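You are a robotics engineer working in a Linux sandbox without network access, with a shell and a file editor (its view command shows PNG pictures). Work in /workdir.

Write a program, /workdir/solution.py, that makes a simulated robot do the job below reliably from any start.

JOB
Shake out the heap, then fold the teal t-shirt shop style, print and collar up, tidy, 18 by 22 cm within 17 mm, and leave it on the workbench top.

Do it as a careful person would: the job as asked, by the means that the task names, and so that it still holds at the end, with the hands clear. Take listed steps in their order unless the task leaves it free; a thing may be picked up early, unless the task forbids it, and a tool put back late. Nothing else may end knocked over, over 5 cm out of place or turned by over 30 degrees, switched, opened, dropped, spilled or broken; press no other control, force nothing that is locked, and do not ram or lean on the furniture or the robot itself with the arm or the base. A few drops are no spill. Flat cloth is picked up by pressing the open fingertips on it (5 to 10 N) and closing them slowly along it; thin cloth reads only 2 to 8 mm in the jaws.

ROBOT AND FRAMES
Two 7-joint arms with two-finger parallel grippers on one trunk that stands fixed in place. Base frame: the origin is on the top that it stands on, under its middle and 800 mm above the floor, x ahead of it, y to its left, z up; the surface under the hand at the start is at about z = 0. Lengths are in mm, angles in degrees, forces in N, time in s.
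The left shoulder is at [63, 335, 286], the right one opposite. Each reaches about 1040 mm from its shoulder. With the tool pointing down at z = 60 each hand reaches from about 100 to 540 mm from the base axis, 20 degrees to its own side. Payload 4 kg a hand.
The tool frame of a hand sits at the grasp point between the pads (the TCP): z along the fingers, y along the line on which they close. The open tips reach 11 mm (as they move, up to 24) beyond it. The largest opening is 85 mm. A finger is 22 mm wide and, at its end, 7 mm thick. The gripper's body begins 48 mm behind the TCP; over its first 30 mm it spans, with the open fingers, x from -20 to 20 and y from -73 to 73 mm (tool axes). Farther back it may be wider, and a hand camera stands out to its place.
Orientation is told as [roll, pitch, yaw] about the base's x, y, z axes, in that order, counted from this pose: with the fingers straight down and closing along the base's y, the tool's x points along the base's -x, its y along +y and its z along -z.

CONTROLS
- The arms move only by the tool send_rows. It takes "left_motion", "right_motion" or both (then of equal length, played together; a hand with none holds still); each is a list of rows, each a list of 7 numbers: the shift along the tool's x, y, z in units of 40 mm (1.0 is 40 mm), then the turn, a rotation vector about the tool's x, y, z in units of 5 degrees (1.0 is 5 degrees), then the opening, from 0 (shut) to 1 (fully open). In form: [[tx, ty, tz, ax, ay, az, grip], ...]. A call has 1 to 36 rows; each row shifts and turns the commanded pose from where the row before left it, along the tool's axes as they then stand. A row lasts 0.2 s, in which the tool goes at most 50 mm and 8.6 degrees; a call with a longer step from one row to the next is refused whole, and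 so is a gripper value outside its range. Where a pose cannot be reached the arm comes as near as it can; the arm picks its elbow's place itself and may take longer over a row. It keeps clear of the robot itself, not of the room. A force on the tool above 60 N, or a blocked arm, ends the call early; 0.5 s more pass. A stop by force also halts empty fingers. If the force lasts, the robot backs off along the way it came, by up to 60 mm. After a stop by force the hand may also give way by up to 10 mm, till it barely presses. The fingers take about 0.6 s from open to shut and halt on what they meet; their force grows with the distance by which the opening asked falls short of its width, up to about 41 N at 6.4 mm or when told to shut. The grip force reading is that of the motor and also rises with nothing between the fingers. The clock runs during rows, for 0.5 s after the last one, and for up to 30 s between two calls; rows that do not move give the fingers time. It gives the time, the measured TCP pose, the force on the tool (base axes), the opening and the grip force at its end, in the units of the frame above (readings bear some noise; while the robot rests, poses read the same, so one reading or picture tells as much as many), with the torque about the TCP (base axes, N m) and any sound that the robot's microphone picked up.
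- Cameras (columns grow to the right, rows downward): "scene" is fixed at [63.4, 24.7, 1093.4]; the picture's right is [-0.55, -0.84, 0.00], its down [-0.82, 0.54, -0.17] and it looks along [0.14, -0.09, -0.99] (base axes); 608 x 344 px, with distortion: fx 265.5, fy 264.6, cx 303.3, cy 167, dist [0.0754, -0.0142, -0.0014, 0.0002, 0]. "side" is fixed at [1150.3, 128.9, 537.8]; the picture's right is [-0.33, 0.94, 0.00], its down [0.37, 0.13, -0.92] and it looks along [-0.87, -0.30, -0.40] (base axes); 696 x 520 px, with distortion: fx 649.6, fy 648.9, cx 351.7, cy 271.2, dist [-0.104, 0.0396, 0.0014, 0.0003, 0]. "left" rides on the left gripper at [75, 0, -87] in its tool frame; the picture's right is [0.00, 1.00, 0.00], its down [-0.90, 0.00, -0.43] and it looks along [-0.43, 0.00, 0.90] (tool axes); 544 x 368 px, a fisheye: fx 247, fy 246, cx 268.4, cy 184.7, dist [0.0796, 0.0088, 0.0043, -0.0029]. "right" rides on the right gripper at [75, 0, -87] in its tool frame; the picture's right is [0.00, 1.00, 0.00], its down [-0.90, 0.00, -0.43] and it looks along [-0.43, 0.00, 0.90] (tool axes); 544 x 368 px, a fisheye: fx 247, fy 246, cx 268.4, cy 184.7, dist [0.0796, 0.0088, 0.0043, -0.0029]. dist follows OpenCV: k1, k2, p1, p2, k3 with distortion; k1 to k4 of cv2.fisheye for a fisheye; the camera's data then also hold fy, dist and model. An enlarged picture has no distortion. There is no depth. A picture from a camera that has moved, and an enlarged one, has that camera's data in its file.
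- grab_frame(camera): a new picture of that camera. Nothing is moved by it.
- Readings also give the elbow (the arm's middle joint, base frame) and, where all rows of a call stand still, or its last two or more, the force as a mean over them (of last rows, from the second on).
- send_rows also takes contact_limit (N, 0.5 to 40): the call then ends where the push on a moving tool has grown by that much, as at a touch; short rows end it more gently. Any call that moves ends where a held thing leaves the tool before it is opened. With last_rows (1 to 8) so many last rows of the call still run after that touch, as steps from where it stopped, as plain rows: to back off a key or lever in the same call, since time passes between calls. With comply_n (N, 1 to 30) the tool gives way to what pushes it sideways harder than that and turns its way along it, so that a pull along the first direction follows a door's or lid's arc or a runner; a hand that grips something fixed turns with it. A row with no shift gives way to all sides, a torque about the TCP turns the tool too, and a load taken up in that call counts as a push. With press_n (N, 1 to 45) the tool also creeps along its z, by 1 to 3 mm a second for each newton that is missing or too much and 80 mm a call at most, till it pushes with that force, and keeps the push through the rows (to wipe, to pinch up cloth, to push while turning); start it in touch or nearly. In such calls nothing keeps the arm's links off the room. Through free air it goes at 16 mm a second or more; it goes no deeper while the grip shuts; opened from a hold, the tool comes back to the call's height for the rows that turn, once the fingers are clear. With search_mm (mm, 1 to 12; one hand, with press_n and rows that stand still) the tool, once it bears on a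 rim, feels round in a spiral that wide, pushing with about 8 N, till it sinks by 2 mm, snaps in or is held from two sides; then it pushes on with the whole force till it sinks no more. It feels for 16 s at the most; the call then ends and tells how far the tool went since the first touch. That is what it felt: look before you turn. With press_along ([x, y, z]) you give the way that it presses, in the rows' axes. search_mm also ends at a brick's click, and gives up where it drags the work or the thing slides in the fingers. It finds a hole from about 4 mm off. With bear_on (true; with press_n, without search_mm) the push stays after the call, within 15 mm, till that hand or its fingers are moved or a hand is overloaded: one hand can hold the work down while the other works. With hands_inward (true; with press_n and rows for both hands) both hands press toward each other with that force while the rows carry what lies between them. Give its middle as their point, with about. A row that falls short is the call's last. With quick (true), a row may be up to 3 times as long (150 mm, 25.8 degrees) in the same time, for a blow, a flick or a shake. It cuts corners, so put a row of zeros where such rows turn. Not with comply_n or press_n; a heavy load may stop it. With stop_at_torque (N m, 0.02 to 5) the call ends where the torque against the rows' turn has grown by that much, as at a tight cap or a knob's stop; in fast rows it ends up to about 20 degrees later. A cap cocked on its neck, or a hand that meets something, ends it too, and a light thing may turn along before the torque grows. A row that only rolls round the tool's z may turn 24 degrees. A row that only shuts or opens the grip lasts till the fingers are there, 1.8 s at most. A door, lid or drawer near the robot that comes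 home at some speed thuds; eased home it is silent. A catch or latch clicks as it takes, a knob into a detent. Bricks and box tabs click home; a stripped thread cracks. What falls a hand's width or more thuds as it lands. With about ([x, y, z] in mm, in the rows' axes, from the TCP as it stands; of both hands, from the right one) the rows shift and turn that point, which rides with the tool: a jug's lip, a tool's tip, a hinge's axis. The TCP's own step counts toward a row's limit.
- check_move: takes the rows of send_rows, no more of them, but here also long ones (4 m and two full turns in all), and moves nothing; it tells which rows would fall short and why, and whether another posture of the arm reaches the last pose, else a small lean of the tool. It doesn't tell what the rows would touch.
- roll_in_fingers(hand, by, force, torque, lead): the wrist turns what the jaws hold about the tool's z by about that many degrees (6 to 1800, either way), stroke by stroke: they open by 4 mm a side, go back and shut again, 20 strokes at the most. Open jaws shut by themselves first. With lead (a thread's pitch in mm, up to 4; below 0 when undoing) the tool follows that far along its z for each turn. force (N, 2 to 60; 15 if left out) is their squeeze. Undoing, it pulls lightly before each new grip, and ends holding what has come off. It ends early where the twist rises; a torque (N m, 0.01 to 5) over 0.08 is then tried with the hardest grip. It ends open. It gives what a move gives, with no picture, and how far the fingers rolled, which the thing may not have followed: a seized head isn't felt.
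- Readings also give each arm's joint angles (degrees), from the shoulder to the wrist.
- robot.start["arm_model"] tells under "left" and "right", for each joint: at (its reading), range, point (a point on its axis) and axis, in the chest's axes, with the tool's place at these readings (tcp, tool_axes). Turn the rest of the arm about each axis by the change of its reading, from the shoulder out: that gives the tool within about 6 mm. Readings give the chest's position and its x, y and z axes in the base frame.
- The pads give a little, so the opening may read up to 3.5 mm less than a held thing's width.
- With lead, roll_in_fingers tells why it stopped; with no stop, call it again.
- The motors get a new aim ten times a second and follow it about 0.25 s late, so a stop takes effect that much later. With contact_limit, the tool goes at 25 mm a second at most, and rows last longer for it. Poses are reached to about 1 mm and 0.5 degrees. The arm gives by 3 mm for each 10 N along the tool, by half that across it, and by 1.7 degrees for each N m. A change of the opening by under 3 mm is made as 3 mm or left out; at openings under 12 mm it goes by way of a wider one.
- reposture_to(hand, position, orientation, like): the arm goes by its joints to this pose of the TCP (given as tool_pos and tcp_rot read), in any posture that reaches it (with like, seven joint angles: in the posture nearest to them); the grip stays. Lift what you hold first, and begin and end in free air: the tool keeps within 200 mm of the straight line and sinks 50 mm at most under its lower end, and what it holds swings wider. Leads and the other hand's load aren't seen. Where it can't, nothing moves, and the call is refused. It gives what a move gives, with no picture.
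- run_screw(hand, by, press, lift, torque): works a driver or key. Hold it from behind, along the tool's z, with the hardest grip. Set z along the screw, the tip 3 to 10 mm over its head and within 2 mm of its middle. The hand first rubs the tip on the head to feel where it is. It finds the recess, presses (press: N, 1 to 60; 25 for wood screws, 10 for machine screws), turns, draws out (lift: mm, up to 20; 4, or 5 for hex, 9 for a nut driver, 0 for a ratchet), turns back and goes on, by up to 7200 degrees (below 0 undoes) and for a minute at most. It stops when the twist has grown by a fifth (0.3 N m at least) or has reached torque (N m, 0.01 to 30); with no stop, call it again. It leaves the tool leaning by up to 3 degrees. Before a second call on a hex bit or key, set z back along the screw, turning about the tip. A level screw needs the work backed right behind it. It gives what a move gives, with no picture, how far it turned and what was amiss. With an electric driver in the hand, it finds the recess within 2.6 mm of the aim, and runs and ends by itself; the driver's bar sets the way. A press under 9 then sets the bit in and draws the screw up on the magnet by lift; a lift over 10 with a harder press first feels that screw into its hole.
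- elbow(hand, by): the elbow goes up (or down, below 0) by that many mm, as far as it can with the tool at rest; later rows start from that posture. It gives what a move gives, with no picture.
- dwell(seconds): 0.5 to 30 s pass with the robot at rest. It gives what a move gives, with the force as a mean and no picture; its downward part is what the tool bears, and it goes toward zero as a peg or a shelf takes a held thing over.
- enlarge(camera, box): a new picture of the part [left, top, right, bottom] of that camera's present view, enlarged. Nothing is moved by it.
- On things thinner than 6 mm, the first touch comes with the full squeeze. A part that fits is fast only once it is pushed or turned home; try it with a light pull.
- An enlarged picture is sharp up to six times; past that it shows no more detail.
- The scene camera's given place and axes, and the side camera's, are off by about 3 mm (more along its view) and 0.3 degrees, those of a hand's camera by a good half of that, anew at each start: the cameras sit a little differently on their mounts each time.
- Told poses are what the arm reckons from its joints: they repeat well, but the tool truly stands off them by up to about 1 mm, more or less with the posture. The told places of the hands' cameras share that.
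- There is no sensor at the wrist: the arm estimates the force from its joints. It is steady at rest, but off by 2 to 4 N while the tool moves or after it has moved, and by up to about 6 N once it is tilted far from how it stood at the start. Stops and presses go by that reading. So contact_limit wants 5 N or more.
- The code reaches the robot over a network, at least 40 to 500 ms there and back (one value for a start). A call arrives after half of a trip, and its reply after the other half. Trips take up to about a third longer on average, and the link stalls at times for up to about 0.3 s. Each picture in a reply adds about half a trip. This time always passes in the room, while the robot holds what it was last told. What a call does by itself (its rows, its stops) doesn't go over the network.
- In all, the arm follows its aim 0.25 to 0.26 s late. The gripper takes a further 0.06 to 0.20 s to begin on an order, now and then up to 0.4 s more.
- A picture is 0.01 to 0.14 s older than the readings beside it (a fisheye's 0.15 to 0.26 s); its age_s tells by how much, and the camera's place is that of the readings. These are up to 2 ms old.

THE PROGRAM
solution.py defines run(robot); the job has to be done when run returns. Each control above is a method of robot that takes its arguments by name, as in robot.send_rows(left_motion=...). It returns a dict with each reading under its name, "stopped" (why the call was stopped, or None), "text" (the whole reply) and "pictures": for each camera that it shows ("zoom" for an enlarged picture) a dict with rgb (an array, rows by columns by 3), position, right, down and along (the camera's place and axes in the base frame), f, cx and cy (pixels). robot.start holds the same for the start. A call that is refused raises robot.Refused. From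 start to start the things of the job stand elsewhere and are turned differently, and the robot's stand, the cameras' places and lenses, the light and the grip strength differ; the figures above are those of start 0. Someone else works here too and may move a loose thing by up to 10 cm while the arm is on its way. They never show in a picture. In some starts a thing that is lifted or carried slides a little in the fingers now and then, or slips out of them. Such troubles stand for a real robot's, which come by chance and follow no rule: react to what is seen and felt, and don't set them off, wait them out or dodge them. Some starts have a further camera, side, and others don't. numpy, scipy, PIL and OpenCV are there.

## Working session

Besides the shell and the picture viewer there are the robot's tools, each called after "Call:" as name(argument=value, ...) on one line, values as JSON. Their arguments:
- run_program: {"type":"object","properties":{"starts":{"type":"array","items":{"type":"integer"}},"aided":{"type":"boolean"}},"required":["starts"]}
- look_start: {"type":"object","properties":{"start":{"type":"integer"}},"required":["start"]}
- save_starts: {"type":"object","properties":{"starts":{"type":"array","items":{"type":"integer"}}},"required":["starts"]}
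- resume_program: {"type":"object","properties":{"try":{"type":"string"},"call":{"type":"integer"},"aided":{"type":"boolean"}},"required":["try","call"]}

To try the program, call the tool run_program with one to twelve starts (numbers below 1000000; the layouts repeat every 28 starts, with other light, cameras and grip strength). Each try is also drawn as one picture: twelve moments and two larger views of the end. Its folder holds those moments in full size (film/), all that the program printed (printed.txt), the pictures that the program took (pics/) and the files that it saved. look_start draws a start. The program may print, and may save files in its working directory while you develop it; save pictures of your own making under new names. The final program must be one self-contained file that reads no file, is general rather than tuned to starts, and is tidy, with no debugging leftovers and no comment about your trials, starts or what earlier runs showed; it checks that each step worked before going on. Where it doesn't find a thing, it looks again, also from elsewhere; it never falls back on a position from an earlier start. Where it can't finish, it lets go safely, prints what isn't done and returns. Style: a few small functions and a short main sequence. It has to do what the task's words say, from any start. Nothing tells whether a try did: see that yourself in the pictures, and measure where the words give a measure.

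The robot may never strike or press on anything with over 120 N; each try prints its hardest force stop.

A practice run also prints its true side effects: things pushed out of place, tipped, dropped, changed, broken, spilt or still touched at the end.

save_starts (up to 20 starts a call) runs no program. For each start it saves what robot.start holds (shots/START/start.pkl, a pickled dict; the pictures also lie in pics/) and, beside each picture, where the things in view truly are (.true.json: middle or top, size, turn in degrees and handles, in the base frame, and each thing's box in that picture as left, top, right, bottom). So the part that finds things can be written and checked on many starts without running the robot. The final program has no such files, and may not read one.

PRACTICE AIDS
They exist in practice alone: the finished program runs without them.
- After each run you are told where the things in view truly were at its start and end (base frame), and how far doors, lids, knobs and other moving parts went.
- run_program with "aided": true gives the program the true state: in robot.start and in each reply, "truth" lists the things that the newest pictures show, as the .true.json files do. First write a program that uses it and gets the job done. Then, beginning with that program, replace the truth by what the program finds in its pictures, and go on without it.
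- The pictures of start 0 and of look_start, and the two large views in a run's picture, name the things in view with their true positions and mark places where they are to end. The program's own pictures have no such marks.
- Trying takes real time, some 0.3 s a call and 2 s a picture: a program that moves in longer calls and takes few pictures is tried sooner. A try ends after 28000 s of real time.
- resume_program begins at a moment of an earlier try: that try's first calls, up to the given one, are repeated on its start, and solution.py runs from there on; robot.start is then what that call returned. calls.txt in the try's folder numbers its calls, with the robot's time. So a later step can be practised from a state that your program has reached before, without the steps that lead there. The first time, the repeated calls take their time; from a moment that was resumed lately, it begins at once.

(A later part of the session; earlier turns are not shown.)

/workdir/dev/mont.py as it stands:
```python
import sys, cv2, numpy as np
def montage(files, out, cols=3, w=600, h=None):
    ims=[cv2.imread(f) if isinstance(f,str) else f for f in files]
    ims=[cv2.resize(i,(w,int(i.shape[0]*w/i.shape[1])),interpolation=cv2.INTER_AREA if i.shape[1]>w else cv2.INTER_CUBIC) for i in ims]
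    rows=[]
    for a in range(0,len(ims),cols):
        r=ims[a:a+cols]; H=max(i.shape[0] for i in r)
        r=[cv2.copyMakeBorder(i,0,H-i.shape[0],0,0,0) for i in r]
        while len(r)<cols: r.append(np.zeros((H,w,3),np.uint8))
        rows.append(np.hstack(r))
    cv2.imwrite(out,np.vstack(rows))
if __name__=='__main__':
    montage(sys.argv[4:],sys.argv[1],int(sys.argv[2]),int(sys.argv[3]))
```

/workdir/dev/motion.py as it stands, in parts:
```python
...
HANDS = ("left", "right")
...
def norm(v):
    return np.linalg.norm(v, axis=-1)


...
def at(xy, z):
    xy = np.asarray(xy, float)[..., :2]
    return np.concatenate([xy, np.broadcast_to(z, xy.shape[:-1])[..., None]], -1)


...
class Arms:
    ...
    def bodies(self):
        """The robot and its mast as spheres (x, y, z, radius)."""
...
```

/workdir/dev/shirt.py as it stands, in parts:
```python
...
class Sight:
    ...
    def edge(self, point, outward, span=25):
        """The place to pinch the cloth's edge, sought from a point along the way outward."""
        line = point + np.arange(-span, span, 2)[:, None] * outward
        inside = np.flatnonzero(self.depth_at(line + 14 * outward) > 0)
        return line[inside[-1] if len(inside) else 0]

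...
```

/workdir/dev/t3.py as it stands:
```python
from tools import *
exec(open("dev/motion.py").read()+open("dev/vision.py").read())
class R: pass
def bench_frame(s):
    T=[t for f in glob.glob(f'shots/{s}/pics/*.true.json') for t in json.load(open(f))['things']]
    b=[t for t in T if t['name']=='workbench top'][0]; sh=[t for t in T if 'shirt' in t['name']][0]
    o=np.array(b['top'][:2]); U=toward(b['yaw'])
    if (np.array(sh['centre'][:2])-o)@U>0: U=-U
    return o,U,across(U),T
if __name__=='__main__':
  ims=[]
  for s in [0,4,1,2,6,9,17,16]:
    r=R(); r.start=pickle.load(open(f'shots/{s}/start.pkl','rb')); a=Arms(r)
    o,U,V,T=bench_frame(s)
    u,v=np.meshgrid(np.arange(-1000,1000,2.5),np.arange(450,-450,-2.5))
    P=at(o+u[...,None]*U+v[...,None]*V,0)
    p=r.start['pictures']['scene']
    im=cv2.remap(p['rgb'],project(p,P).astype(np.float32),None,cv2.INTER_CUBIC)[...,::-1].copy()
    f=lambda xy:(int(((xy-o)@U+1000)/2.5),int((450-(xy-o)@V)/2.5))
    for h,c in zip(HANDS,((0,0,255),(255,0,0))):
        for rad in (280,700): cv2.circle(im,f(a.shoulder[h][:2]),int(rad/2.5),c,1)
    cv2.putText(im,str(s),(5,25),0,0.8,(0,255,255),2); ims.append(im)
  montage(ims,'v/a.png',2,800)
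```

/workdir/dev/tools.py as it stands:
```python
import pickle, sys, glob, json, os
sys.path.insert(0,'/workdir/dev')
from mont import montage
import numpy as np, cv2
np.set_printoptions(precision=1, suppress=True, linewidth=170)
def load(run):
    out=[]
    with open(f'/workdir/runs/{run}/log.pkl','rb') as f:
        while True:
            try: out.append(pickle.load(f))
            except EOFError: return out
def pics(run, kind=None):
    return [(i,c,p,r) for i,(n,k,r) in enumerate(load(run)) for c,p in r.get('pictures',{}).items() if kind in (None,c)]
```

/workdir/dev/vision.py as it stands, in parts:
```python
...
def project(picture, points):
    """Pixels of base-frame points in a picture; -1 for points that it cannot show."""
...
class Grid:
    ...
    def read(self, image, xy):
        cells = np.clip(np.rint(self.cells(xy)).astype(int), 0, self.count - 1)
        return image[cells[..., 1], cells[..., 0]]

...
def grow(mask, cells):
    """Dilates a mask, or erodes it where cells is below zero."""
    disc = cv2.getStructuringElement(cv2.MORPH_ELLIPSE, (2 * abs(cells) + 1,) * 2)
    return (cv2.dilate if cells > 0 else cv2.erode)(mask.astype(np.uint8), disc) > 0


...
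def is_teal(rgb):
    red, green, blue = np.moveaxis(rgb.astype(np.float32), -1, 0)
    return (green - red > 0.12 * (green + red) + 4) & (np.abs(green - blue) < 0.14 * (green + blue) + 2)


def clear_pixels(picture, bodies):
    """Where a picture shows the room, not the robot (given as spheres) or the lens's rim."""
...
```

View /workdir/v/a.png

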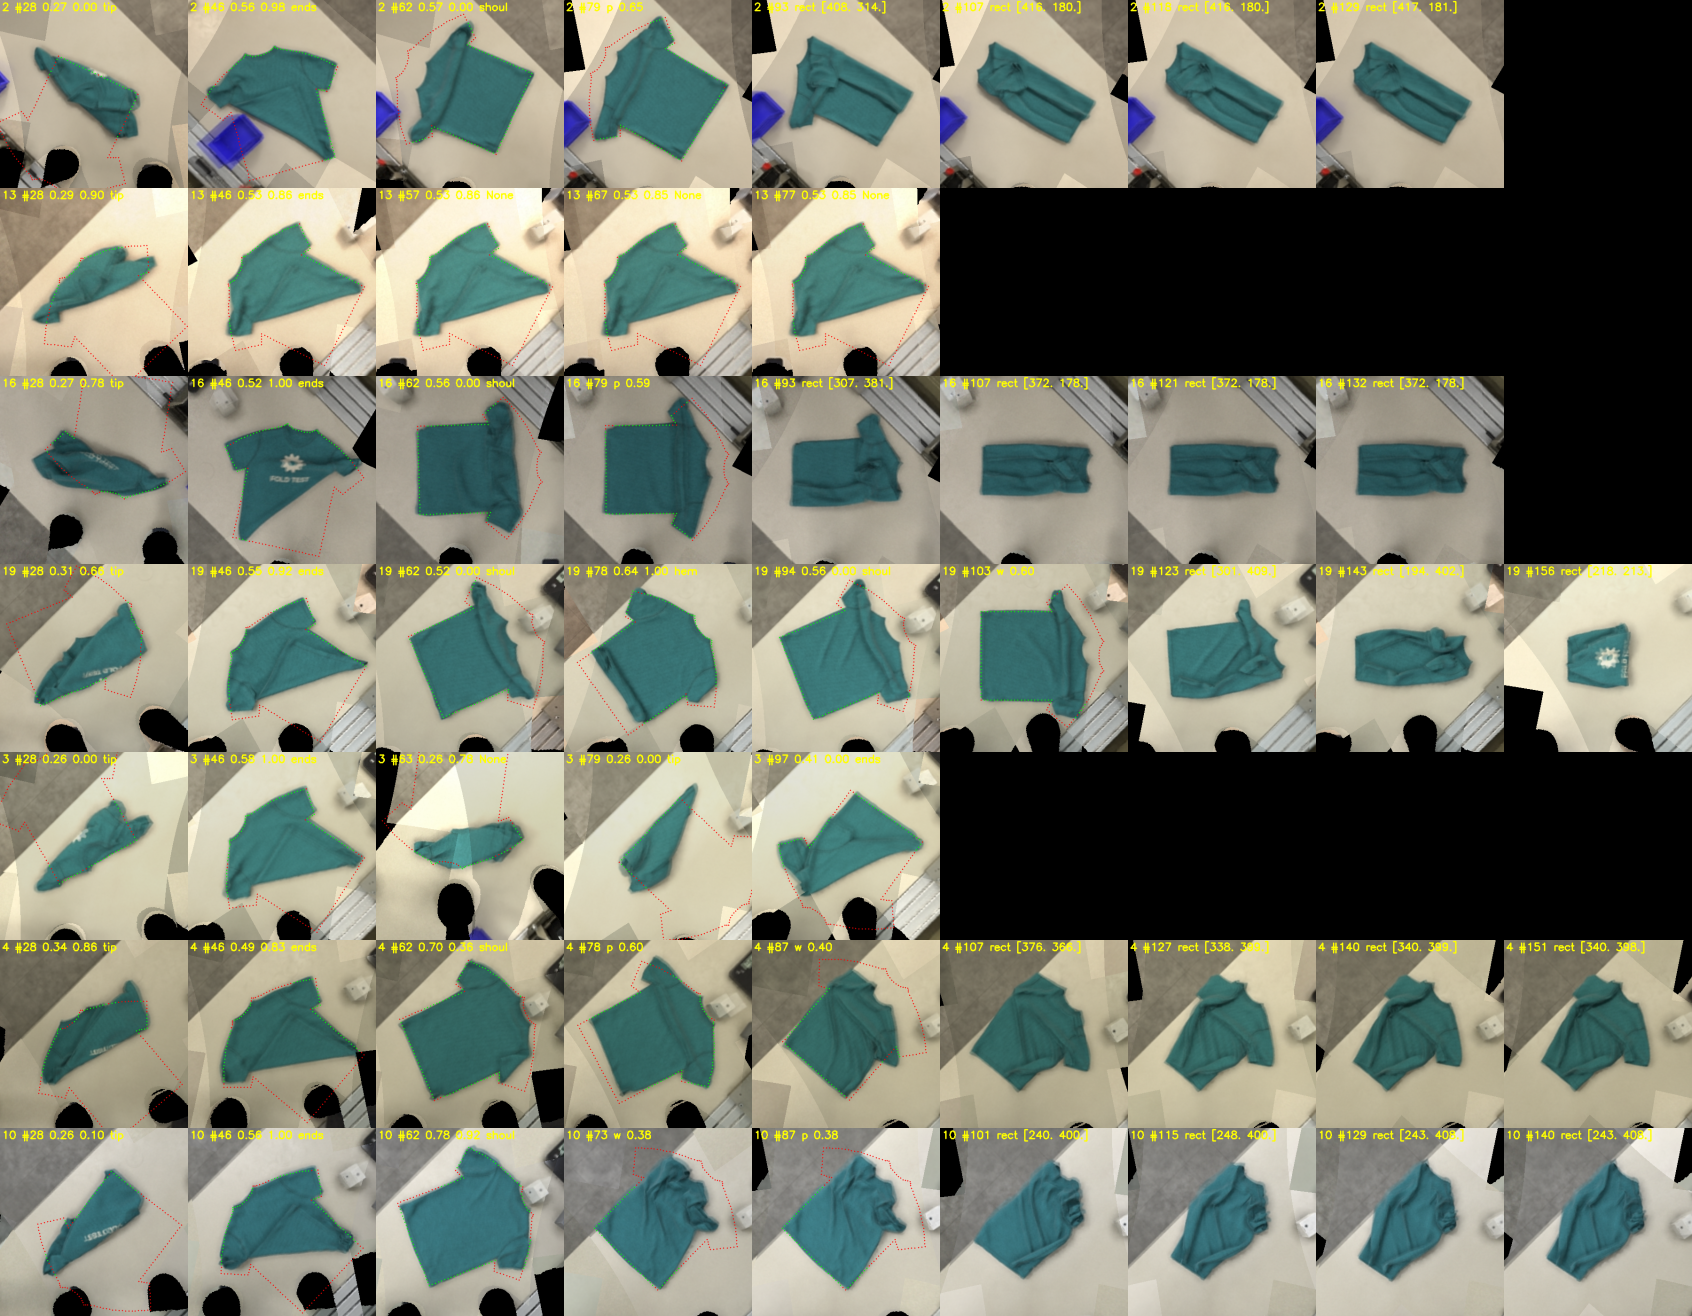

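```bash
cd /workdir
cat dev/short.py dev/mock.py; python3 dev/short.py 007_start{0,2,3,4,5,10,12,13,16,19} | cut -c1-260; grep -A3 'STOP=' runs/007_start3/log.txt | grep -v contact | grep -A3 -i '60\|force' | cut -c1-330 | head -40
```

```text
from tools import *
exec(open('dev/motion.py').read())
for run in sys.argv[1:]:
    L=load(run); class_=type('R',(),{'start':L[0][2]}); a=Arms(class_)
    for i,(n,k,r) in enumerate(L[1:],1):
        if n=='send_rows':
            for h in HANDS:
                if h+'_motion' not in k: continue
                p,A=a.tool(h); p0=a.now(h); q0=a.reading[h+'_joint angles']
                for row in k[h+'_motion']:
                    row=np.array(row); p=p+A@row[:3]*40; A=A@Rotation.from_rotvec(row[3:6]*5,degrees=True).as_matrix()
                e=norm(p-r[h+'_tool_pos'])
                if (e>20 and 'contact_limit' not in k):
                    txt=' | '.join(l for l in r['text'].split('\n') if not l.startswith(('left_','right_','chest','time_s')))
                    print(run[4:],i,h[0],'from',p0[:3].round(),'aim',(p+TIP*A[:,2]).round(),'at',np.round(r[h+'_tool_pos']),'q0',np.round(q0),'q',np.round(r[h+'_joint angles']),len(k[h+'_motion']),txt[:130])
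        a.reading.update(r)
from tools import *
import time
src=open('solution.py').read(); exec(src)
def bench_frame(s):
    T=[t for f in glob.glob(f'/workdir/shots/{s}/pics/*.true.json') for t in json.load(open(f))['things']]
    b=[t for t in T if t['name']=='workbench top'][0]; sh=[t for t in T if 'shirt' in t['name']][0]
    o=np.array(b['top'][:2]); U=toward(b['yaw'])
    if (np.array(sh['centre'][:2])-o)@U>0: U=-U
    return o,U,across(U),sh
class Mock:
    class Refused(Exception): pass
    def __init__(s,n):
        s.start=pickle.load(open(f'/workdir/shots/{n}/start.pkl','rb')); s.o,s.U,s.V,sh=bench_frame(n)
        s.a=Arms(s); s.st={h:list(s.a.tool(h)) for h in HANDS}; s.w={h:85. for h in HANDS}; s.t=0; s.j7={h:s.start[h+'_joint angles'][6] for h in HANDS}
        s.cloth=np.array(sh['centre'][:2])+np.array([r*toward(a) for a,r in zip(range(0,360,40),(90,95,100,90,125,90,100,95,110))]); s.print=None
        s.tex=np.full((500,1000,3),70,np.uint8); R=lambda u0,v0,u1,v1,c:cv2.rectangle(s.tex,s.px(u0,v0),s.px(u1,v1),c,-1)
        R(-980,-360,980,210,(200,190,170))
        for b in ((-745,-65,-660,10),(-770,85,-680,160),(-980,-90,-800,210),(50,90,170,230),(530,20,980,170),(570,-90,980,-40)): R(*b,(60,60,120))
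        for p,r in ((s.a.shoulder['left'],50),(s.a.shoulder['right'],50),(np.zeros(2),55)): cv2.circle(s.tex,s.q(p),int(r/2),(120,120,130),-1)
        s.trace=[]; s.worst=0; s.start['truth']=[sh]
    def px(s,u,v): return (int(u/2+500),int(250-v/2))
    def q(s,p): d=np.asarray(p)[:2]-s.o; return s.px(d@s.U,d@s.V)
    def read(s,stopped=None):
        r={'time_s':round(s.t,1),'stopped':stopped,'text':''}
        for h,(p,A) in s.st.items():
            tip=p+TIP*A[:,2]; lean=unit(A[:2,2])*between(A[:,2],-UP); e,w,st=arm_points(s.a.shoulder[h],tip,lean)
            up=Rotation.from_rotvec([-lean[1],lean[0],0],degrees=True).as_matrix()@A
            j=s.a.wrist_sign[h]*(s.a.bearing(h,p)+180-heading(-up[:,0])); s.j7[h]+=wrap(j-s.j7[h])
            if st>15 or abs(s.j7[h])>172: s.say.add(f'{h[0]} strain {st:.0f} j7 {s.j7[h]:.0f} z {tip[2]:.0f}')
            r.update({h+'_tool_pos':p.round(1).tolist(),h+'_tcp_rot':Rotation.from_matrix(A@DOWN).as_euler('xyz',degrees=True).tolist(),h+'_gripper_width':max(s.w[h],3),h+'_grip_force':0,h+'_force':[0,0,0],h+'_elbow':e.tolist(),h+'_joint angles':[0]*6+[s.j7[h]]})
        return r
    say=set()
    def send_rows(s,contact_limit=None,quick=False,**k):
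        n=len(next(iter(k.values()))); assert n<=36; s.t+=0.7
        for i in range(n):
            s.t+=0.2
            for key,rows in k.items():
                h=key.split('_')[0]; r=np.array(rows[i]); p,A=s.st[h]; f=3 if quick else 1
                assert norm(r[:3])*40<=50*f and norm(r[3:6])*5<=8.6*f and 0<=r[6]<=1,(r,i,n)
                s.st[h]=[p+A@r[:3]*40,A@Rotation.from_rotvec(r[3:6]*5,degrees=True).as_matrix()]; s.w[h]=r[6]*85
                tip=s.st[h][0]+TIP*s.st[h][1][:,2]
                if s.w[h]<5: s.trace.append((h,tip))
                if contact_limit and (tip[2]<0 or (tip[2]>100 and i>3)): return s.read('touch')
        return s.read()
    def reposture_to(s,hand,position,orientation,like):
        s.st[hand]=[np.array(position),Rotation.from_euler('xyz',orientation,degrees=True).as_matrix()@DOWN]; s.j7[hand]=like[6]; s.t+=2; return s.read()
    def elbow(s,**k): return s.read()
    def picture(s): 
        t=s.tex.copy(); cv2.fillPoly(t,[np.array([s.q(p) for p in s.cloth])],(30,100,100))
        if s.print is not None: cv2.circle(t,s.q(s.print),18,(220,220,200),-1)
        return t
    def enlarge(s,**k): return {}
    def grab_frame(s,camera):
        p=dict(s.start['pictures'][camera]); H,W=p['rgb'].shape[:2]
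        if camera in HANDS:
            t,A=s.st[camera]; p.update(position=t+A@[75,0,-87],right=A@[0,1,0],down=A@unit([-.9,0,-.43]),along=A@unit([-.43,0,.9]))
        v,u=np.mgrid[:H,:W]; x,y=(u-p['cx'])/p['f'],(v-p['cy'])/p['f']; r=np.hypot(x,y)+1e-9
        if camera in HANDS:
            th=np.linspace(0,1.5,200); k=np.tan(np.interp(r,th*np.polyval([*p['dist'][::-1],1],th**2),th))/r; x,y=x*k,y*k
        else: p['dist']=[0]*5
        d=x[...,None]*p['right']+y[...,None]*p['down']+p['along']; P=np.array(p['position'])+d*((4-p['position'][2])/np.minimum(d[...,2],-1e-3))[...,None]
        D=P[...,:2]-s.o; p['rgb']=cv2.remap(s.picture(),(D@s.U/2+500).astype('f4'),(250-D@s.V/2).astype('f4'),cv2.INTER_LINEAR)
        return {'pictures':{camera:p}}
ims=[]; os.makedirs('/tmp/mock',exist_ok=True); os.chdir('/tmp/mock')
def shot(M,text):
    im=M.picture()[...,::-1].copy()
    for h,p in M.trace: cv2.circle(im,M.q(p),2+int(p[2]/80),(0,0,255) if h=='left' else (255,0,0),1)
    M.trace=[]; im=im[110:460,120:820].copy(); cv2.putText(im,text,(5,35),0,1.2,(0,255,255),3); ims.append(im)
    print(' ',text,sorted(M.say)[:3],end=';'); M.say.clear()
for n in map(int,sys.argv[1:]):
    exec(src); M=Mock(n); last={}
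    def hook(cls,name,after):
        f=getattr(cls,name)
        def g(*a,**k): r=f(*a,**k); after(r,*a[1:]); return r
        setattr(cls,name,g)
    hook(Planner,'strip',lambda r,*a:last.update(strip=r[1]))
    hook(Planner,'lay',lambda r,*a:last.update(cost=min(r[0],last.get('cost',1e9))))
    def tip(r,*a): M.cloth=place(last['strip'],[(0,12),(-25,-20),(-70,-250),(-70,-380),(0,-445),(70,-380),(70,-250),(25,-20)]); shot(M,f'{n} tip')
    hook(Worker,'shake_out',tip)
    def laid(r,spots,grip,length,frame,side,stretch):
        if stretch:
            P=np.vstack([OUTLINE[:10],OUTLINE[13:]]); a,b=np.array([-219,-151]),np.array([155,-412]); x=unit(b-a); P=(P-(a+b)/2)@np.array([x,across(x)]).T*[1,-1]
            M.cloth=place(frame,P)
        else: M.cloth=place(frame,OUTLINE*[1,-np.sign(grip[1])])
        shot(M,f"lay {last.pop('cost'):.0f}")
    hook(Worker,'lay',laid)
    def folded(r,frame,fold,*a):
        if fold[0][0,1]>-60: shot(M,'folds')
    hook(Worker,'fold',folded)
    def variant(robot): pass
    t0=time.time(); k=len(ims); run(M); print(f'\n{n}: sim {M.t:.0f} cpu {time.time()-t0:.0f}')
    ims=ims[:k+4]+[np.zeros_like(ims[0])]*(k+4-len(ims))
montage(ims,'/workdir/v/a.png',4,400)
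start0 82 l from [ 524. -359.   10.] aim [ 568. -352.  160.] at [ 538. -347.   33.] q0 [54. 73. -4. 35.  1. 50.  8.] q [53. 74. -3. 32.  1. 50.  8.] 10 left joints allow a turn about the tool's z of: [180.0, -200.0] | right joints allow a turn about the tool's
start0 82 r from [ 110. -428.   11.] aim [  66. -435.  161.] at [  95. -442.   30.] q0 [-88.  42.   1. 138. -14.  36.   1.] q [-88.  42.   2. 137. -12.  36.   2.] 10 left joints allow a turn about the tool's z of: [180.0, -200.0] | right joints allow a turn ab
start2 110 l from [482. 510. 150.] aim [482. 510.  16.] at [477. 513. 133.] q0 [ -38.   25.  -10.  104.   -9.   46. -113.] q [ -39.   29.  -11.  106.   -9.   40. -113.] 7 right hand out of reach, approached as far as the arm can: row 2 (row 2: joint 4 at its e
start2 110 r from [605. 436. 149.] aim [605. 436.  16.] at [596. 422. 145.] q0 [52. 70. -5. 28.  0. 37.  7.] q [53. 81. -4.  3. -0. 57.  6.] 7 right hand out of reach, approached as far as the arm can: row 2 (row 2: joint 4 at its end (1 is at the shoulder); s
start3 53 l from [ 274. -117.    7.] aim [386.  21. 408.] at [347.   6. 373.] q0 [ 98.  44.  30. 122.  25.  -2. -72.] q [ 40.   8. -11.  87.   3.  73.  80.] 22 left joints allow a turn about the tool's z of: [100.0, -260.0] | right joints allow a turn about th
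start3 53 r from [ 490. -243.    6.] aim [161. -88. 408.] at [ 249. -129.  369.] q0 [ -4.  55.  -9.  81.  -9.  67. 150.] q [35.  2. -2. 95. -8. 93. 10.] 22 left joints allow a turn about the tool's z of: [100.0, -260.0] | right joints allow a turn about the to
start10 65 l from [ 486. -310.  150.] aim [ 613. -174.  150.] at [ 614. -167.   28.] q0 [  41.   63.  -14.   36.  -16.   69. -104.] q [ 27.  77. -16.  30. -14.  70. -88.] 26 right hand out of reach, approached as far as the arm can: row 19 (row 19: the arm wou
start10 65 r from [ 309. -379.  150.] aim [ 123. -361.  150.] at [ 146. -374.   31.] q0 [-30.   9.  -6. 127. -12.  52. -48.] q [-36.  43.   2. 139.  -7.  35. -36.] 26 right hand out of reach, approached as far as the arm can: row 19 (row 19: the arm would meet
start13 49 r from [ 357. -321.  367.] aim [ 299. -214.  290.] at [ 362. -329.  389.] q0 [-27.   7. -14.  88. -13.  98.  71.] q [-27.   7. -14.  88. -13.  98.  71.] 4 right hand out of reach, approached as far as the arm can: row 1 (row 1: the arm would meet th
start13 50 l from [ 533. -313.  151.] aim [ 533. -313.  200.] at [ 524. -310.  176.] q0 [ 62.  62.   7.  35.  12.  64. 128.] q [ 78.  75.  91.  37. -72.  78. 152.] 4 left hand out of reach, approached as far as the arm can: row 4 (row 4: the arm would meet the
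start13 59 r from [ 378. -446.  380.] aim [ 364. -317.  323.] at [ 371. -356.  359.] q0 [-45.  16. -12.  76. -15. 105. 132.] q [-32.  10. -14.  90. -14.  95.  98.] 5 right hand out of reach, approached as far as the arm can: row 4 (row 4: the arm would meet th
start13 69 r from [ 379. -446.  380.] aim [ 364. -317.  323.] at [ 371. -355.  358.] q0 [-42.  16.  -8.  76. -15. 105. 132.] q [-29.  10. -10.  90. -14.  95.  98.] 5 right hand out of reach, approached as far as the arm can: row 4 (row 4: the arm would meet th
start13 79 r from [ 378. -447.  380.] aim [ 364. -317.  323.] at [ 371. -357.  359.] q0 [-42.  15.  -8.  76. -16. 105. 132.] q [-29.  10. -10.  90. -15.  95.  98.] 5 right hand out of reach, approached as far as the arm can: row 4 (row 4: the arm would meet th
     r p=[507.2, -254.5, 25.9] r=[0, 0, -160] F=[-2.3, 1.0, 2.5] w=44.4 g=0.1 q=[9, 42, -1, 105, 2, 32, 9]
#17 send_rows t=47.6 real=131 right_motion=6
     r p=[507.5, -254.9, 27.9] r=[0, 0, -160] F=[-1.0, -0.8, 5.7] w=3.6 g=16.8 q=[9, 42, -1, 105, 2, 33, 9]
--
     l p=[211.3, 82.6, 26.2] r=[0, 0, -144] F=[-1.1, 0.7, 3.0] w=44.4 g=0.8 q=[58, 32, 0, 136, 0, 12, -94]
     r p=[439.1, -273.6, 26.5] r=[0, 0, -135] F=[-2.4, 0.9, 7.7] w=37.2 g=1.8 q=[7, 37, -1, 118, 1, 25, 35]
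--
#53 send_rows t=159.1 real=739 left_motion=22 right_motion=22 STOP=stopped in row 20 (right hand): the force on the tool passed its limit at 60 N (the readings are fro
     l p=[346.8, 6.1, 373.1] r=[-12, 0, 48] F=[1.2, 1.1, 1.1] w=4.8 g=11.5 q=[40, 8, -11, 87, 3, 73, 80]
     r p=[248.9, -129.0, 368.8] r=[-10, -8, -132] F=[-0.6, 0.0, 0.9] w=2.4 g=19.6 q=[35, 2, -2, 95, -8, 93, 10]
     stops so far: 1, the hardest at 60 N
--
     r p=[230.1, -222.2, 30.8] r=[0, -20, 161] F=[-0.2, 0.6, 4.1] w=44.0 g=0.2 q=[9, 35, -8, 138, -17, 25, -19]
     stops so far: 1, the hardest at 60 N
#68 send_rows t=203.2 real=913 right_motion=6
--
     l p=[292.2, -152.8, 26.9] r=[0, 0, -127] F=[0.3, -0.2, 3.7] w=43.2 g=0.1 q=[65, 49, 2, 87, -2, 44, -116]
     stops so far: 1, the hardest at 60 N
     r p=[631.1, -348.2, 26.7] r=[0, 0, -113] F=[-0.8, -0.6, 3.0] w=44.4 g=0.4 q=[-3, 52, -2, 78, 2, 49, 68]
     stops so far: 1, the hardest at 60 N
#85 send_rows t=253.9 real=1229 left_motion=6 right_motion=6
--
     l p=[507.3, -7.6, 352.9] r=[0, 0, -168] F=[1.2, -2.5, 0.7] w=5.2 g=13.2 q=[35, 36, -5, 48, 3, 96, -50]
--
     stops so far: 1, the hardest at 60 N
--
     r p=[150.0, -130.1, 29.5] r=[0, -12, -134] F=[0.7, -1.1, 4.6] w=44.8 g=0.5 q=[59, 33, -3, 137, -3, 22, -13]
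     stops so far: 1, the hardest at 60 N
#102 send_rows t=305.2 real=1493 right_motion=6
```

```bash
cd /workdir && grep -B14 -A8 '^#53 ' runs/007_start3/log.txt | cut -c1-420; echo; grep -B6 -A12 '^#49 ' runs/007_start13/log.txt | cut -c1-420; cat dev/tools.py; ls runs/007_start3 runs/007_start3/film | head -40; python3 - <<'E'
import pickle,json
s=pickle.load(open('/workdir/shots/0/start.pkl','rb'))
print(json.dumps(s['arm_model']['left']))
print(json.dumps(s['arm_model']['right']))
E
```

```text
#47 reposture_to t=143.1 real=628 hand=left position=[264, -110, 171] like=[77, 22, 0, 115, 0, 29, -44]
     l p=[264.4, -110.4, 171.3] r=[0, 28, 147] F=[3.4, 1.4, 1.4] w=85.2 g=0.1 q=[93, 23, 21, 115, 25, 25, -63]
#48 reposture_to t=146.1 real=633 hand=right position=[499, -249, 171] like=[0, 42, 0, 76, 0, 85, 147]
     r p=[498.6, -247.8, 170.9] r=[0, 28, -33] F=[-0.8, -0.2, 0.7] w=85.2 g=0.1 q=[-4, 43, -9, 76, -9, 84, 147]
#49 send_rows t=148.1 real=638 left_motion=6 right_motion=6
     l p=[263.5, -110.2, 37.7] r=[1, 28, 148] F=[0.4, 0.6, 2.4] w=44.8 g=0.0 q=[98, 42, 30, 122, 26, -1, -72]
     r p=[499.4, -248.9, 37.2] r=[0, 28, -32] F=[-0.7, -0.4, 1.2] w=43.6 g=0.1 q=[-5, 54, -9, 81, -9, 68, 151]
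#50 send_rows t=149.8 real=649 left_motion=7 contact_limit=6 STOP=stopped in row 5 (left hand): the force on the tool changed by as much as was asked; the commanded p
     l p=[264.6, -110.8, 25.9] r=[0, 28, 147] F=[0.1, -0.6, 2.4] w=43.6 g=0.1 q=[98, 45, 30, 122, 25, -2, -72]
#51 send_rows t=151.5 real=662 right_motion=7 contact_limit=6 STOP=stopped in row 5 (right hand): the force on the tool changed by as much as was asked; the commanded 
     r p=[499.8, -248.7, 25.7] r=[0, 28, -32] F=[0.4, 0.0, 2.4] w=44.0 g=0.6 q=[-5, 56, -9, 81, -9, 67, 151]
#52 send_rows t=154.5 real=691 left_motion=6 right_motion=6
     l p=[264.3, -111.2, 27.8] r=[0, 28, 148] F=[0.8, -0.5, 1.1] w=4.8 g=12.5 q=[98, 44, 30, 122, 25, -2, -72]
     r p=[499.6, -248.5, 27.4] r=[0, 28, -33] F=[0.3, 0.5, 4.8] w=2.4 g=19.8 q=[-4, 55, -9, 81, -9, 67, 150]
#53 send_rows t=159.1 real=739 left_motion=22 right_motion=22 STOP=stopped in row 20 (right hand): the force on the tool passed its limit at 60 N (the readings are fro
     l p=[346.8, 6.1, 373.1] r=[-12, 0, 48] F=[1.2, 1.1, 1.1] w=4.8 g=11.5 q=[40, 8, -11, 87, 3, 73, 80]
     r p=[248.9, -129.0, 368.8] r=[-10, -8, -132] F=[-0.6, 0.0, 0.9] w=2.4 g=19.6 q=[35, 2, -2, 95, -8, 93, 10]
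     stops so far: 1, the hardest at 60 N
#54 send_rows t=162.2 real=769 left_motion=11
     l p=[180.9, 99.8, 123.2] r=[-2, 1, 48] F=[3.8, -14.8, 17.6] w=5.2 g=13.2 q=[46, 12, -18, 137, 7, 29, 62]
     stops so far: 1, the hardest at 60 N
#55 send_rows t=165.1 real=795 right_motion=8
     r p=[247.8, -153.2, 121.9] r=[1, 0, -133] F=[-1.4, 0.0, 1.2] w=2.4 g=20.2 q=[38, 13, -6, 135, 4, 33, -1]

     l p=[522.7, -310.1, 171.4] r=[-4, -26, -11] F=[-1.2, -0.6, 0.2] w=85.1 g=0.1 q=[62, 62, 7, 35, 12, 64, 128]
REFUSED reposture_to right [ 140. -142.  171.] it found no way there; nothing moved
REFUSED reposture_to right [ 140. -142.  171.] it found no way there; nothing moved
#48 send_rows t=150.3 real=654 right_motion=4
     r p=[361.0, -327.9, 389.2] r=[-17, 10, -123] F=[1.0, -0.1, -0.9] w=85.1 g=0.0 q=[-27, 7, -14, 88, -13, 98, 71]
     right hand out of reach, approached as far as the arm can: row 4 (row 4: the arm would meet the other arm; short by 12.0 mm and 2.0 degrees)
#49 send_rows t=151.1 real=655 right_motion=4
     r p=[362.3, -328.8, 389.0] r=[-17, 10, -123] F=[0.8, -0.1, -0.9] w=85.1 g=0.1 q=[-27, 7, -14, 88, -13, 98, 71]
     right hand out of reach, approached as far as the arm can: row 1 (row 1: the arm would meet the other arm; short by 36.0 mm and 7.0 degrees)
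#50 send_rows t=155.8 real=660 left_motion=4
     l p=[523.9, -310.2, 175.8] r=[-4, -26, -11] F=[-1.1, -0.8, -1.3] w=44.1 g=0.0 q=[78, 75, 91, 37, -72, 78, 152]
     left hand out of reach, approached as far as the arm can: row 4 (row 4: the arm would meet the other arm; short by 43.0 mm and 2.0 degrees)
#51 send_rows t=157.2 real=662 right_motion=4
     r p=[361.8, -328.3, 396.9] r=[-17, 10, -123] F=[0.7, -0.1, -1.6] w=44.1 g=0.1 q=[-27, 7, -14, 86, -13, 100, 71]
#52 reposture_to t=164.3 real=671 hand=left position=[318, -102, 452] like=[53, 12, 0, 70, 0, 79, 27]
     l p=[318.4, -101.7, 453.1] r=[0, 22, 100] F=[-0.8, -1.4, -1.6] w=44.1 g=0.1 q=[51, 12, -2, 70, -9, 79, 27]
#53 reposture_to t=168.2 real=676 hand=right position=[380, -455, 402] like=[-36, 15, 0, 76, 0, 106, 136]
     r p=[381.0, -454.6, 402.0] r=[0, 24, -80] F=[1.3, -1.0, 0.1] w=44.1 g=0.1 q=[-44, 16, -12, 76, -15, 105, 131]
#54 send_rows t=169.4 real=678 left_motion=1 right_motion=1
import pickle, sys, glob, json, os
sys.path.insert(0,'/workdir/dev')
from mont import montage
import numpy as np, cv2
np.set_printoptions(precision=1, suppress=True, linewidth=170)
def load(run):
    out=[]
    with open(f'/workdir/runs/{run}/log.pkl','rb') as f:
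        while True:
            try: out.append(pickle.load(f))
            except EOFError: return out
def pics(run, kind=None):
    return [(i,c,p,r) for i,(n,k,r) in enumerate(load(run)) for c,p in r.get('pictures',{}).items() if kind in (None,c)]
runs/007_start3:
calls.txt
film
film.png
log.pkl
log.txt
pics
printed.txt
sight01.pkl
sight02.pkl
sight03.pkl
sight04.pkl
sight05.pkl
sight06.pkl
solution.py

runs/007_start3/film:
00_0s.png
01_28s.png
02_48s.png
03_68s.png
04_90s.png
05_121s.png
06_143s.png
07_181s.png
08_220s.png
09_254s.png
10_312s.png
11_332s.png
{"at": [33.09, 42.11, -6.42, 47.53, 4.37, 90.54, 142.16], "range": [[-175.0, 175.0], [-126.0, 126.0], [-175.0, 175.0], [2.0, 145.0], [-175.0, 175.0], [-117.0, 117.0], [-175.0, 175.0]], "point": [[60.0, 330.0, -128.3], [62.9, 334.5, 0.0], [184.6, 262.8, 156.1], [298.9, 180.8, 312.7], [459.6, 47.9, 315.1], [543.2, -17.2, 316.1], [543.2, -17.1, 148.7]], "axis": [[0.0, 0.0, -1.0], [0.546, 0.8378, 0.0], [0.5618, -0.3661, 0.7419], [0.6121, 0.7872, -0.075], [0.7899, -0.6132, 0.0095], [0.6132, 0.7899, 0.0012], [0.0007, 0.0009, -1.0]], "slides": [false, false, false, false, false, false, false], "tcp": [543.3, -17.0, 6.6], "tool_axes": [[-1.0, -0.0002, -0.0007], [-0.0002, 1.0, 0.0009], [0.0007, 0.0009, -1.0]]}
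{"at": [28.14, 34.84, 65.17, 85.35, -31.76, 80.03, -141.47], "range": [[-175.0, 175.0], [-126.0, 126.0], [-175.0, 175.0], [2.0, 145.0], [-175.0, 175.0], [-117.0, 117.0], [-175.0, 175.0]], "point": [[60.0, -330.0, -128.3], [62.5, -334.7, 0.0], [171.5, -283.7, 172.7], [280.4, -222.4, 342.1], [443.9, -345.7, 302.8], [525.6, -410.6, 284.5], [525.8, -410.5, 117.1]], "axis": [[0.0, 0.0, 1.0], [-0.4717, 0.8818, 0.0], [-0.5037, -0.2695, -0.8208], [0.4587, 0.7216, -0.5185], [-0.7704, 0.6137, 0.1726], [0.6231, 0.7822, 0.0001], [-0.0004, 0.0003, 1.0]], "slides": [false, false, false, false, false, false, false], "tcp": [525.9, -410.5, -25.0], "tool_axes": [[-1.0, 0.0002, -0.0004], [0.0002, 1.0, -0.0003], [0.0004, -0.0003, -1.0]]}
```

```bash
cd /workdir && ls runs | tr '\n' ' '; cat dev/t5.py; cat dev/mont.py; python3 - <<'E'
import json,glob
for s in (6,):
    T={}
    for f in glob.glob(f'/workdir/shots/{s}/pics/*.true.json'):
        for t in json.load(open(f))['things']: T[t['name']]=t
    for t in T.values(): print({k:v for k,v in t.items() if k!='box'})
E
```

```text
003_start0 004_start0 004_start12 004_start3 004_start5 005_start0 005_start12 005_start13 005_start19 005_start3 005_start5 006_start0 006_start10 006_start15 006_start16 006_start18 006_start19 006_start2 006_start26 006_start3 006_start4 006_start6 007_start0 007_start10 007_start12 007_start13 007_start16 007_start19 007_start2 007_start3 007_start4 007_start5 from tools import *
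exec(''.join(open(f'dev/{n}.py').read() for n in ('motion','vision','shirt')))
from t3 import bench_frame
ims=[]
for run in sys.argv[1:]:
    L=load(run); R=type('R',(),{'start':L[0][2]}); a=Arms(R); n=int(run.split('start')[1]); o,U,V,_=bench_frame(n%28)
    b=Bench(); first=View([R.start['pictures'][c] for c in ('scene','left','right')],a.bodies()); c=b.find_cloth(first); b.add(first,c)
    views=[]; cur=[]
    for nm,k,r in L[1:]+[('x',{},{})]:
        if nm=='grab_frame' and k['camera']!='side': cur.append(r['pictures'][k['camera']])
        else:
            if cur: views.append(View(cur,a.bodies())); cur=[]
            a.reading.update(r)
    u,v=np.meshgrid(np.arange(-1000,800,4),np.arange(450,-470,-4)); P=o+u[...,None]*U+v[...,None]*V
    true=(abs(u)<980)&(v>-360)&(v<215)
    def shot(t):
        f=b.room_at(P)>0; im=np.zeros(f.shape+(3,),np.uint8); im[true]=90; im[f&true]=(0,200,0); im[f&~true]=(0,0,255)
        for c_ in ((-700,-30),(-720,120),(101,157)): cv2.circle(im,((c_[0]+1000)//4,(450-c_[1])//4),8,(255,0,0),1)
        cv2.putText(im,f'{n} {t}',(5,25),0,0.8,(0,255,255),2); ims.append(im)
    shot('start')
    for i,vw in enumerate(views):
        c2=b.find_cloth(vw); c=c if c2 is None else c2; b.add(vw,c)
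        if i in (1,len(views)-1): shot(i)
montage(ims,'v/a.png',6,280)
import sys, cv2, numpy as np
def montage(files, out, cols=3, w=600, h=None):
    ims=[cv2.imread(f) if isinstance(f,str) else f for f in files]
    ims=[cv2.resize(i,(w,int(i.shape[0]*w/i.shape[1])),interpolation=cv2.INTER_AREA if i.shape[1]>w else cv2.INTER_CUBIC) for i in ims]
    rows=[]
    for a in range(0,len(ims),cols):
        r=ims[a:a+cols]; H=max(i.shape[0] for i in r)
        r=[cv2.copyMakeBorder(i,0,H-i.shape[0],0,0,0) for i in r]
        while len(r)<cols: r.append(np.zeros((H,w,3),np.uint8))
        rows.append(np.hstack(r))
    cv2.imwrite(out,np.vstack(rows))
if __name__=='__main__':
    montage(sys.argv[4:],sys.argv[1],int(sys.argv[2]),int(sys.argv[3]))
{'name': 'workbench top', 'top': [275.0, 240.0, 0.0], 'size': [1960.0, 720.0], 'yaw': -90.0}
{'name': 'teal t-shirt', 'centre': [77.0, 850.0, 32.0], 'corners': [[170.0, 792.0, 2.0], [21.0, 958.0, 3.0], [-16.0, 914.0, 4.0], [108.0, 726.0, 8.0]], 'top_z': 111.0, 'own_corners': [[-2.0, 856.0, 1.0], [71.0, 854.0, 1.0], [113.0, 745.0, 1.0], [34.0, 934.0, 1.0]], 'lies_open': 0.21, 'neck': [157.0, 815.0, 5.0]}
{'name': 'parts bin', 'centre': [364.0, -340.0, 38.0], 'size': [105.0, 139.0, 76.0], 'yaw': -90.0, 'tilt': 0, 'foot_top_z': [0.0, 76.0]}
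{'name': 'long bolt', 'centre': [555.0, 374.0, 89.0], 'size': [11.0, 13.0, 49.0], 'yaw': -90.0, 'tilt': 0, 'foot_top_z': [64.0, 113.0]}
{'name': 'test block', 'centre': [563.0, 391.0, 43.0], 'size': [62.0, 56.0, 67.0], 'yaw': -90.0, 'tilt': 0, 'foot_top_z': [9.0, 76.0]}
{'name': 'vise handle', 'centre': [564.0, 164.0, 47.0], 'handles': [[564.0, 125.0, 47.0]], 'moves': 'turns', 'axis': [0.0, -1.0, 0.0], 'pivot': [564.0, 335.0, 47.0], 'now': 0.0, 'shut_open': [0.0, 360.0]}
{'name': 'vise jaw', 'centre': [564.0, 346.0, 33.0], 'handles': [[564.0, 350.0, 58.0]], 'moves': 'slides', 'axis': [0.0, -1.0, 0.0], 'now': 61.6, 'shut_open': [0.0, 97.0]}
{'name': 'vise release button', 'centre': [516.0, 277.0, 48.0], 'handles': [[511.0, 277.0, 48.0]], 'moves': 'slides', 'axis': [1.0, 0.0, 0.0], 'now': -0.0, 'shut_open': [0.0, 6.0]}
{'name': 'sash bolt', 'centre': [673.0, 894.0, 236.0], 'handles': [[664.0, 893.0, 241.0]], 'moves': 'slides', 'axis': [0.0, 0.0, 1.0], 'now': -0.0, 'shut_open': [0.0, 22.0]}
{'name': 'short bolt', 'centre': [390.0, 942.0, 70.0], 'size': [11.0, 13.0, 30.0], 'yaw': -82.0, 'tilt': 0, 'foot_top_z': [55.0, 85.0]}
{'name': 'medium bolt', 'centre': [352.0, -326.0, 8.0], 'size': [11.0, 13.0, 36.0], 'yaw': -8.0, 'tilt': 86, 'foot_top_z': [-2.0, 17.0]}
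```

```bash
cd /workdir && cat dev/t3.py | head -12; cat > dev/t6.py <<'E'
from tools import *
exec(''.join(open(f'dev/{n}.py').read() for n in ('motion','vision','shirt')))
from t3 import bench_frame
ims=[]
for run in sys.argv[1:]:
    L=load(run); R=type('R',(),{'start':L[0][2]}); a=Arms(R); n=int(run.split('start')[1]); o,U,V,_=bench_frame(n%28)
    u,v=np.meshgrid(np.arange(-900,800,1.),np.arange(350,-420,-1.)); P=at(o+u[...,None]*U+v[...,None]*V,0)
    best=np.zeros(u.shape); im=np.zeros(u.shape+(3,),np.uint8)
    for nm,k,r in L:
        a.reading.update({x:y for x,y in r.items() if nm!='grab_frame'})
        for c,p in r.get('pictures',{}).items():
            if c in('side','zoom') or nm not in ('start','grab_frame'): continue
            m=project(p,P).astype('f4'); clear=cv2.remap(clear_pixels(p,a.bodies()),m,None,0)>0; rgb=cv2.remap(p['rgb'],m,None,1)
            sc=clear*~grow(is_teal(rgb),6)*(p['position'][2]/norm(P-p['position']))**3*(1 if c!='scene' else .6)
            k_=sc>best; im[k_]=rgb[k_]; best[k_]=sc[k_]
    im=im[...,::-1].copy(); px=lambda p:(int((p[:2]-o)@U+900),int(350-(p[:2]-o)@V))
    for x in range(-900,800,100): cv2.line(im,(x+900,0),(x+900,12),(0,255,255)); cv2.putText(im,str(x),(x+880,28),0,.5,(0,255,255))
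    for y in range(-400,350,100): cv2.putText(im,str(y),(0,355-y),0,.5,(0,255,255))
    for h,c in zip(HANDS,((0,0,255),(255,0,0))):
        for r in (50,250,730,850): cv2.circle(im,px(a.shoulder[h]),r,c,1)
    cv2.circle(im,px(np.zeros(2)),135,(0,200,0),1); ims.append(im)
montage(ims,'v/a.png',1,1700)
E
rm -f v/a.png; python3 dev/t6.py 006_start6 007_start10
```

```text
from tools import *
exec(open("dev/motion.py").read()+open("dev/vision.py").read())
class R: pass
def bench_frame(s):
    T=[t for f in glob.glob(f'shots/{s}/pics/*.true.json') for t in json.load(open(f))['things']]
    b=[t for t in T if t['name']=='workbench top'][0]; sh=[t for t in T if 'shirt' in t['name']][0]
    o=np.array(b['top'][:2]); U=toward(b['yaw'])
    if (np.array(sh['centre'][:2])-o)@U>0: U=-U
    return o,U,across(U),T
if __name__=='__main__':
  ims=[]
  for s in [0,4,1,2,6,9,17,16]:
```

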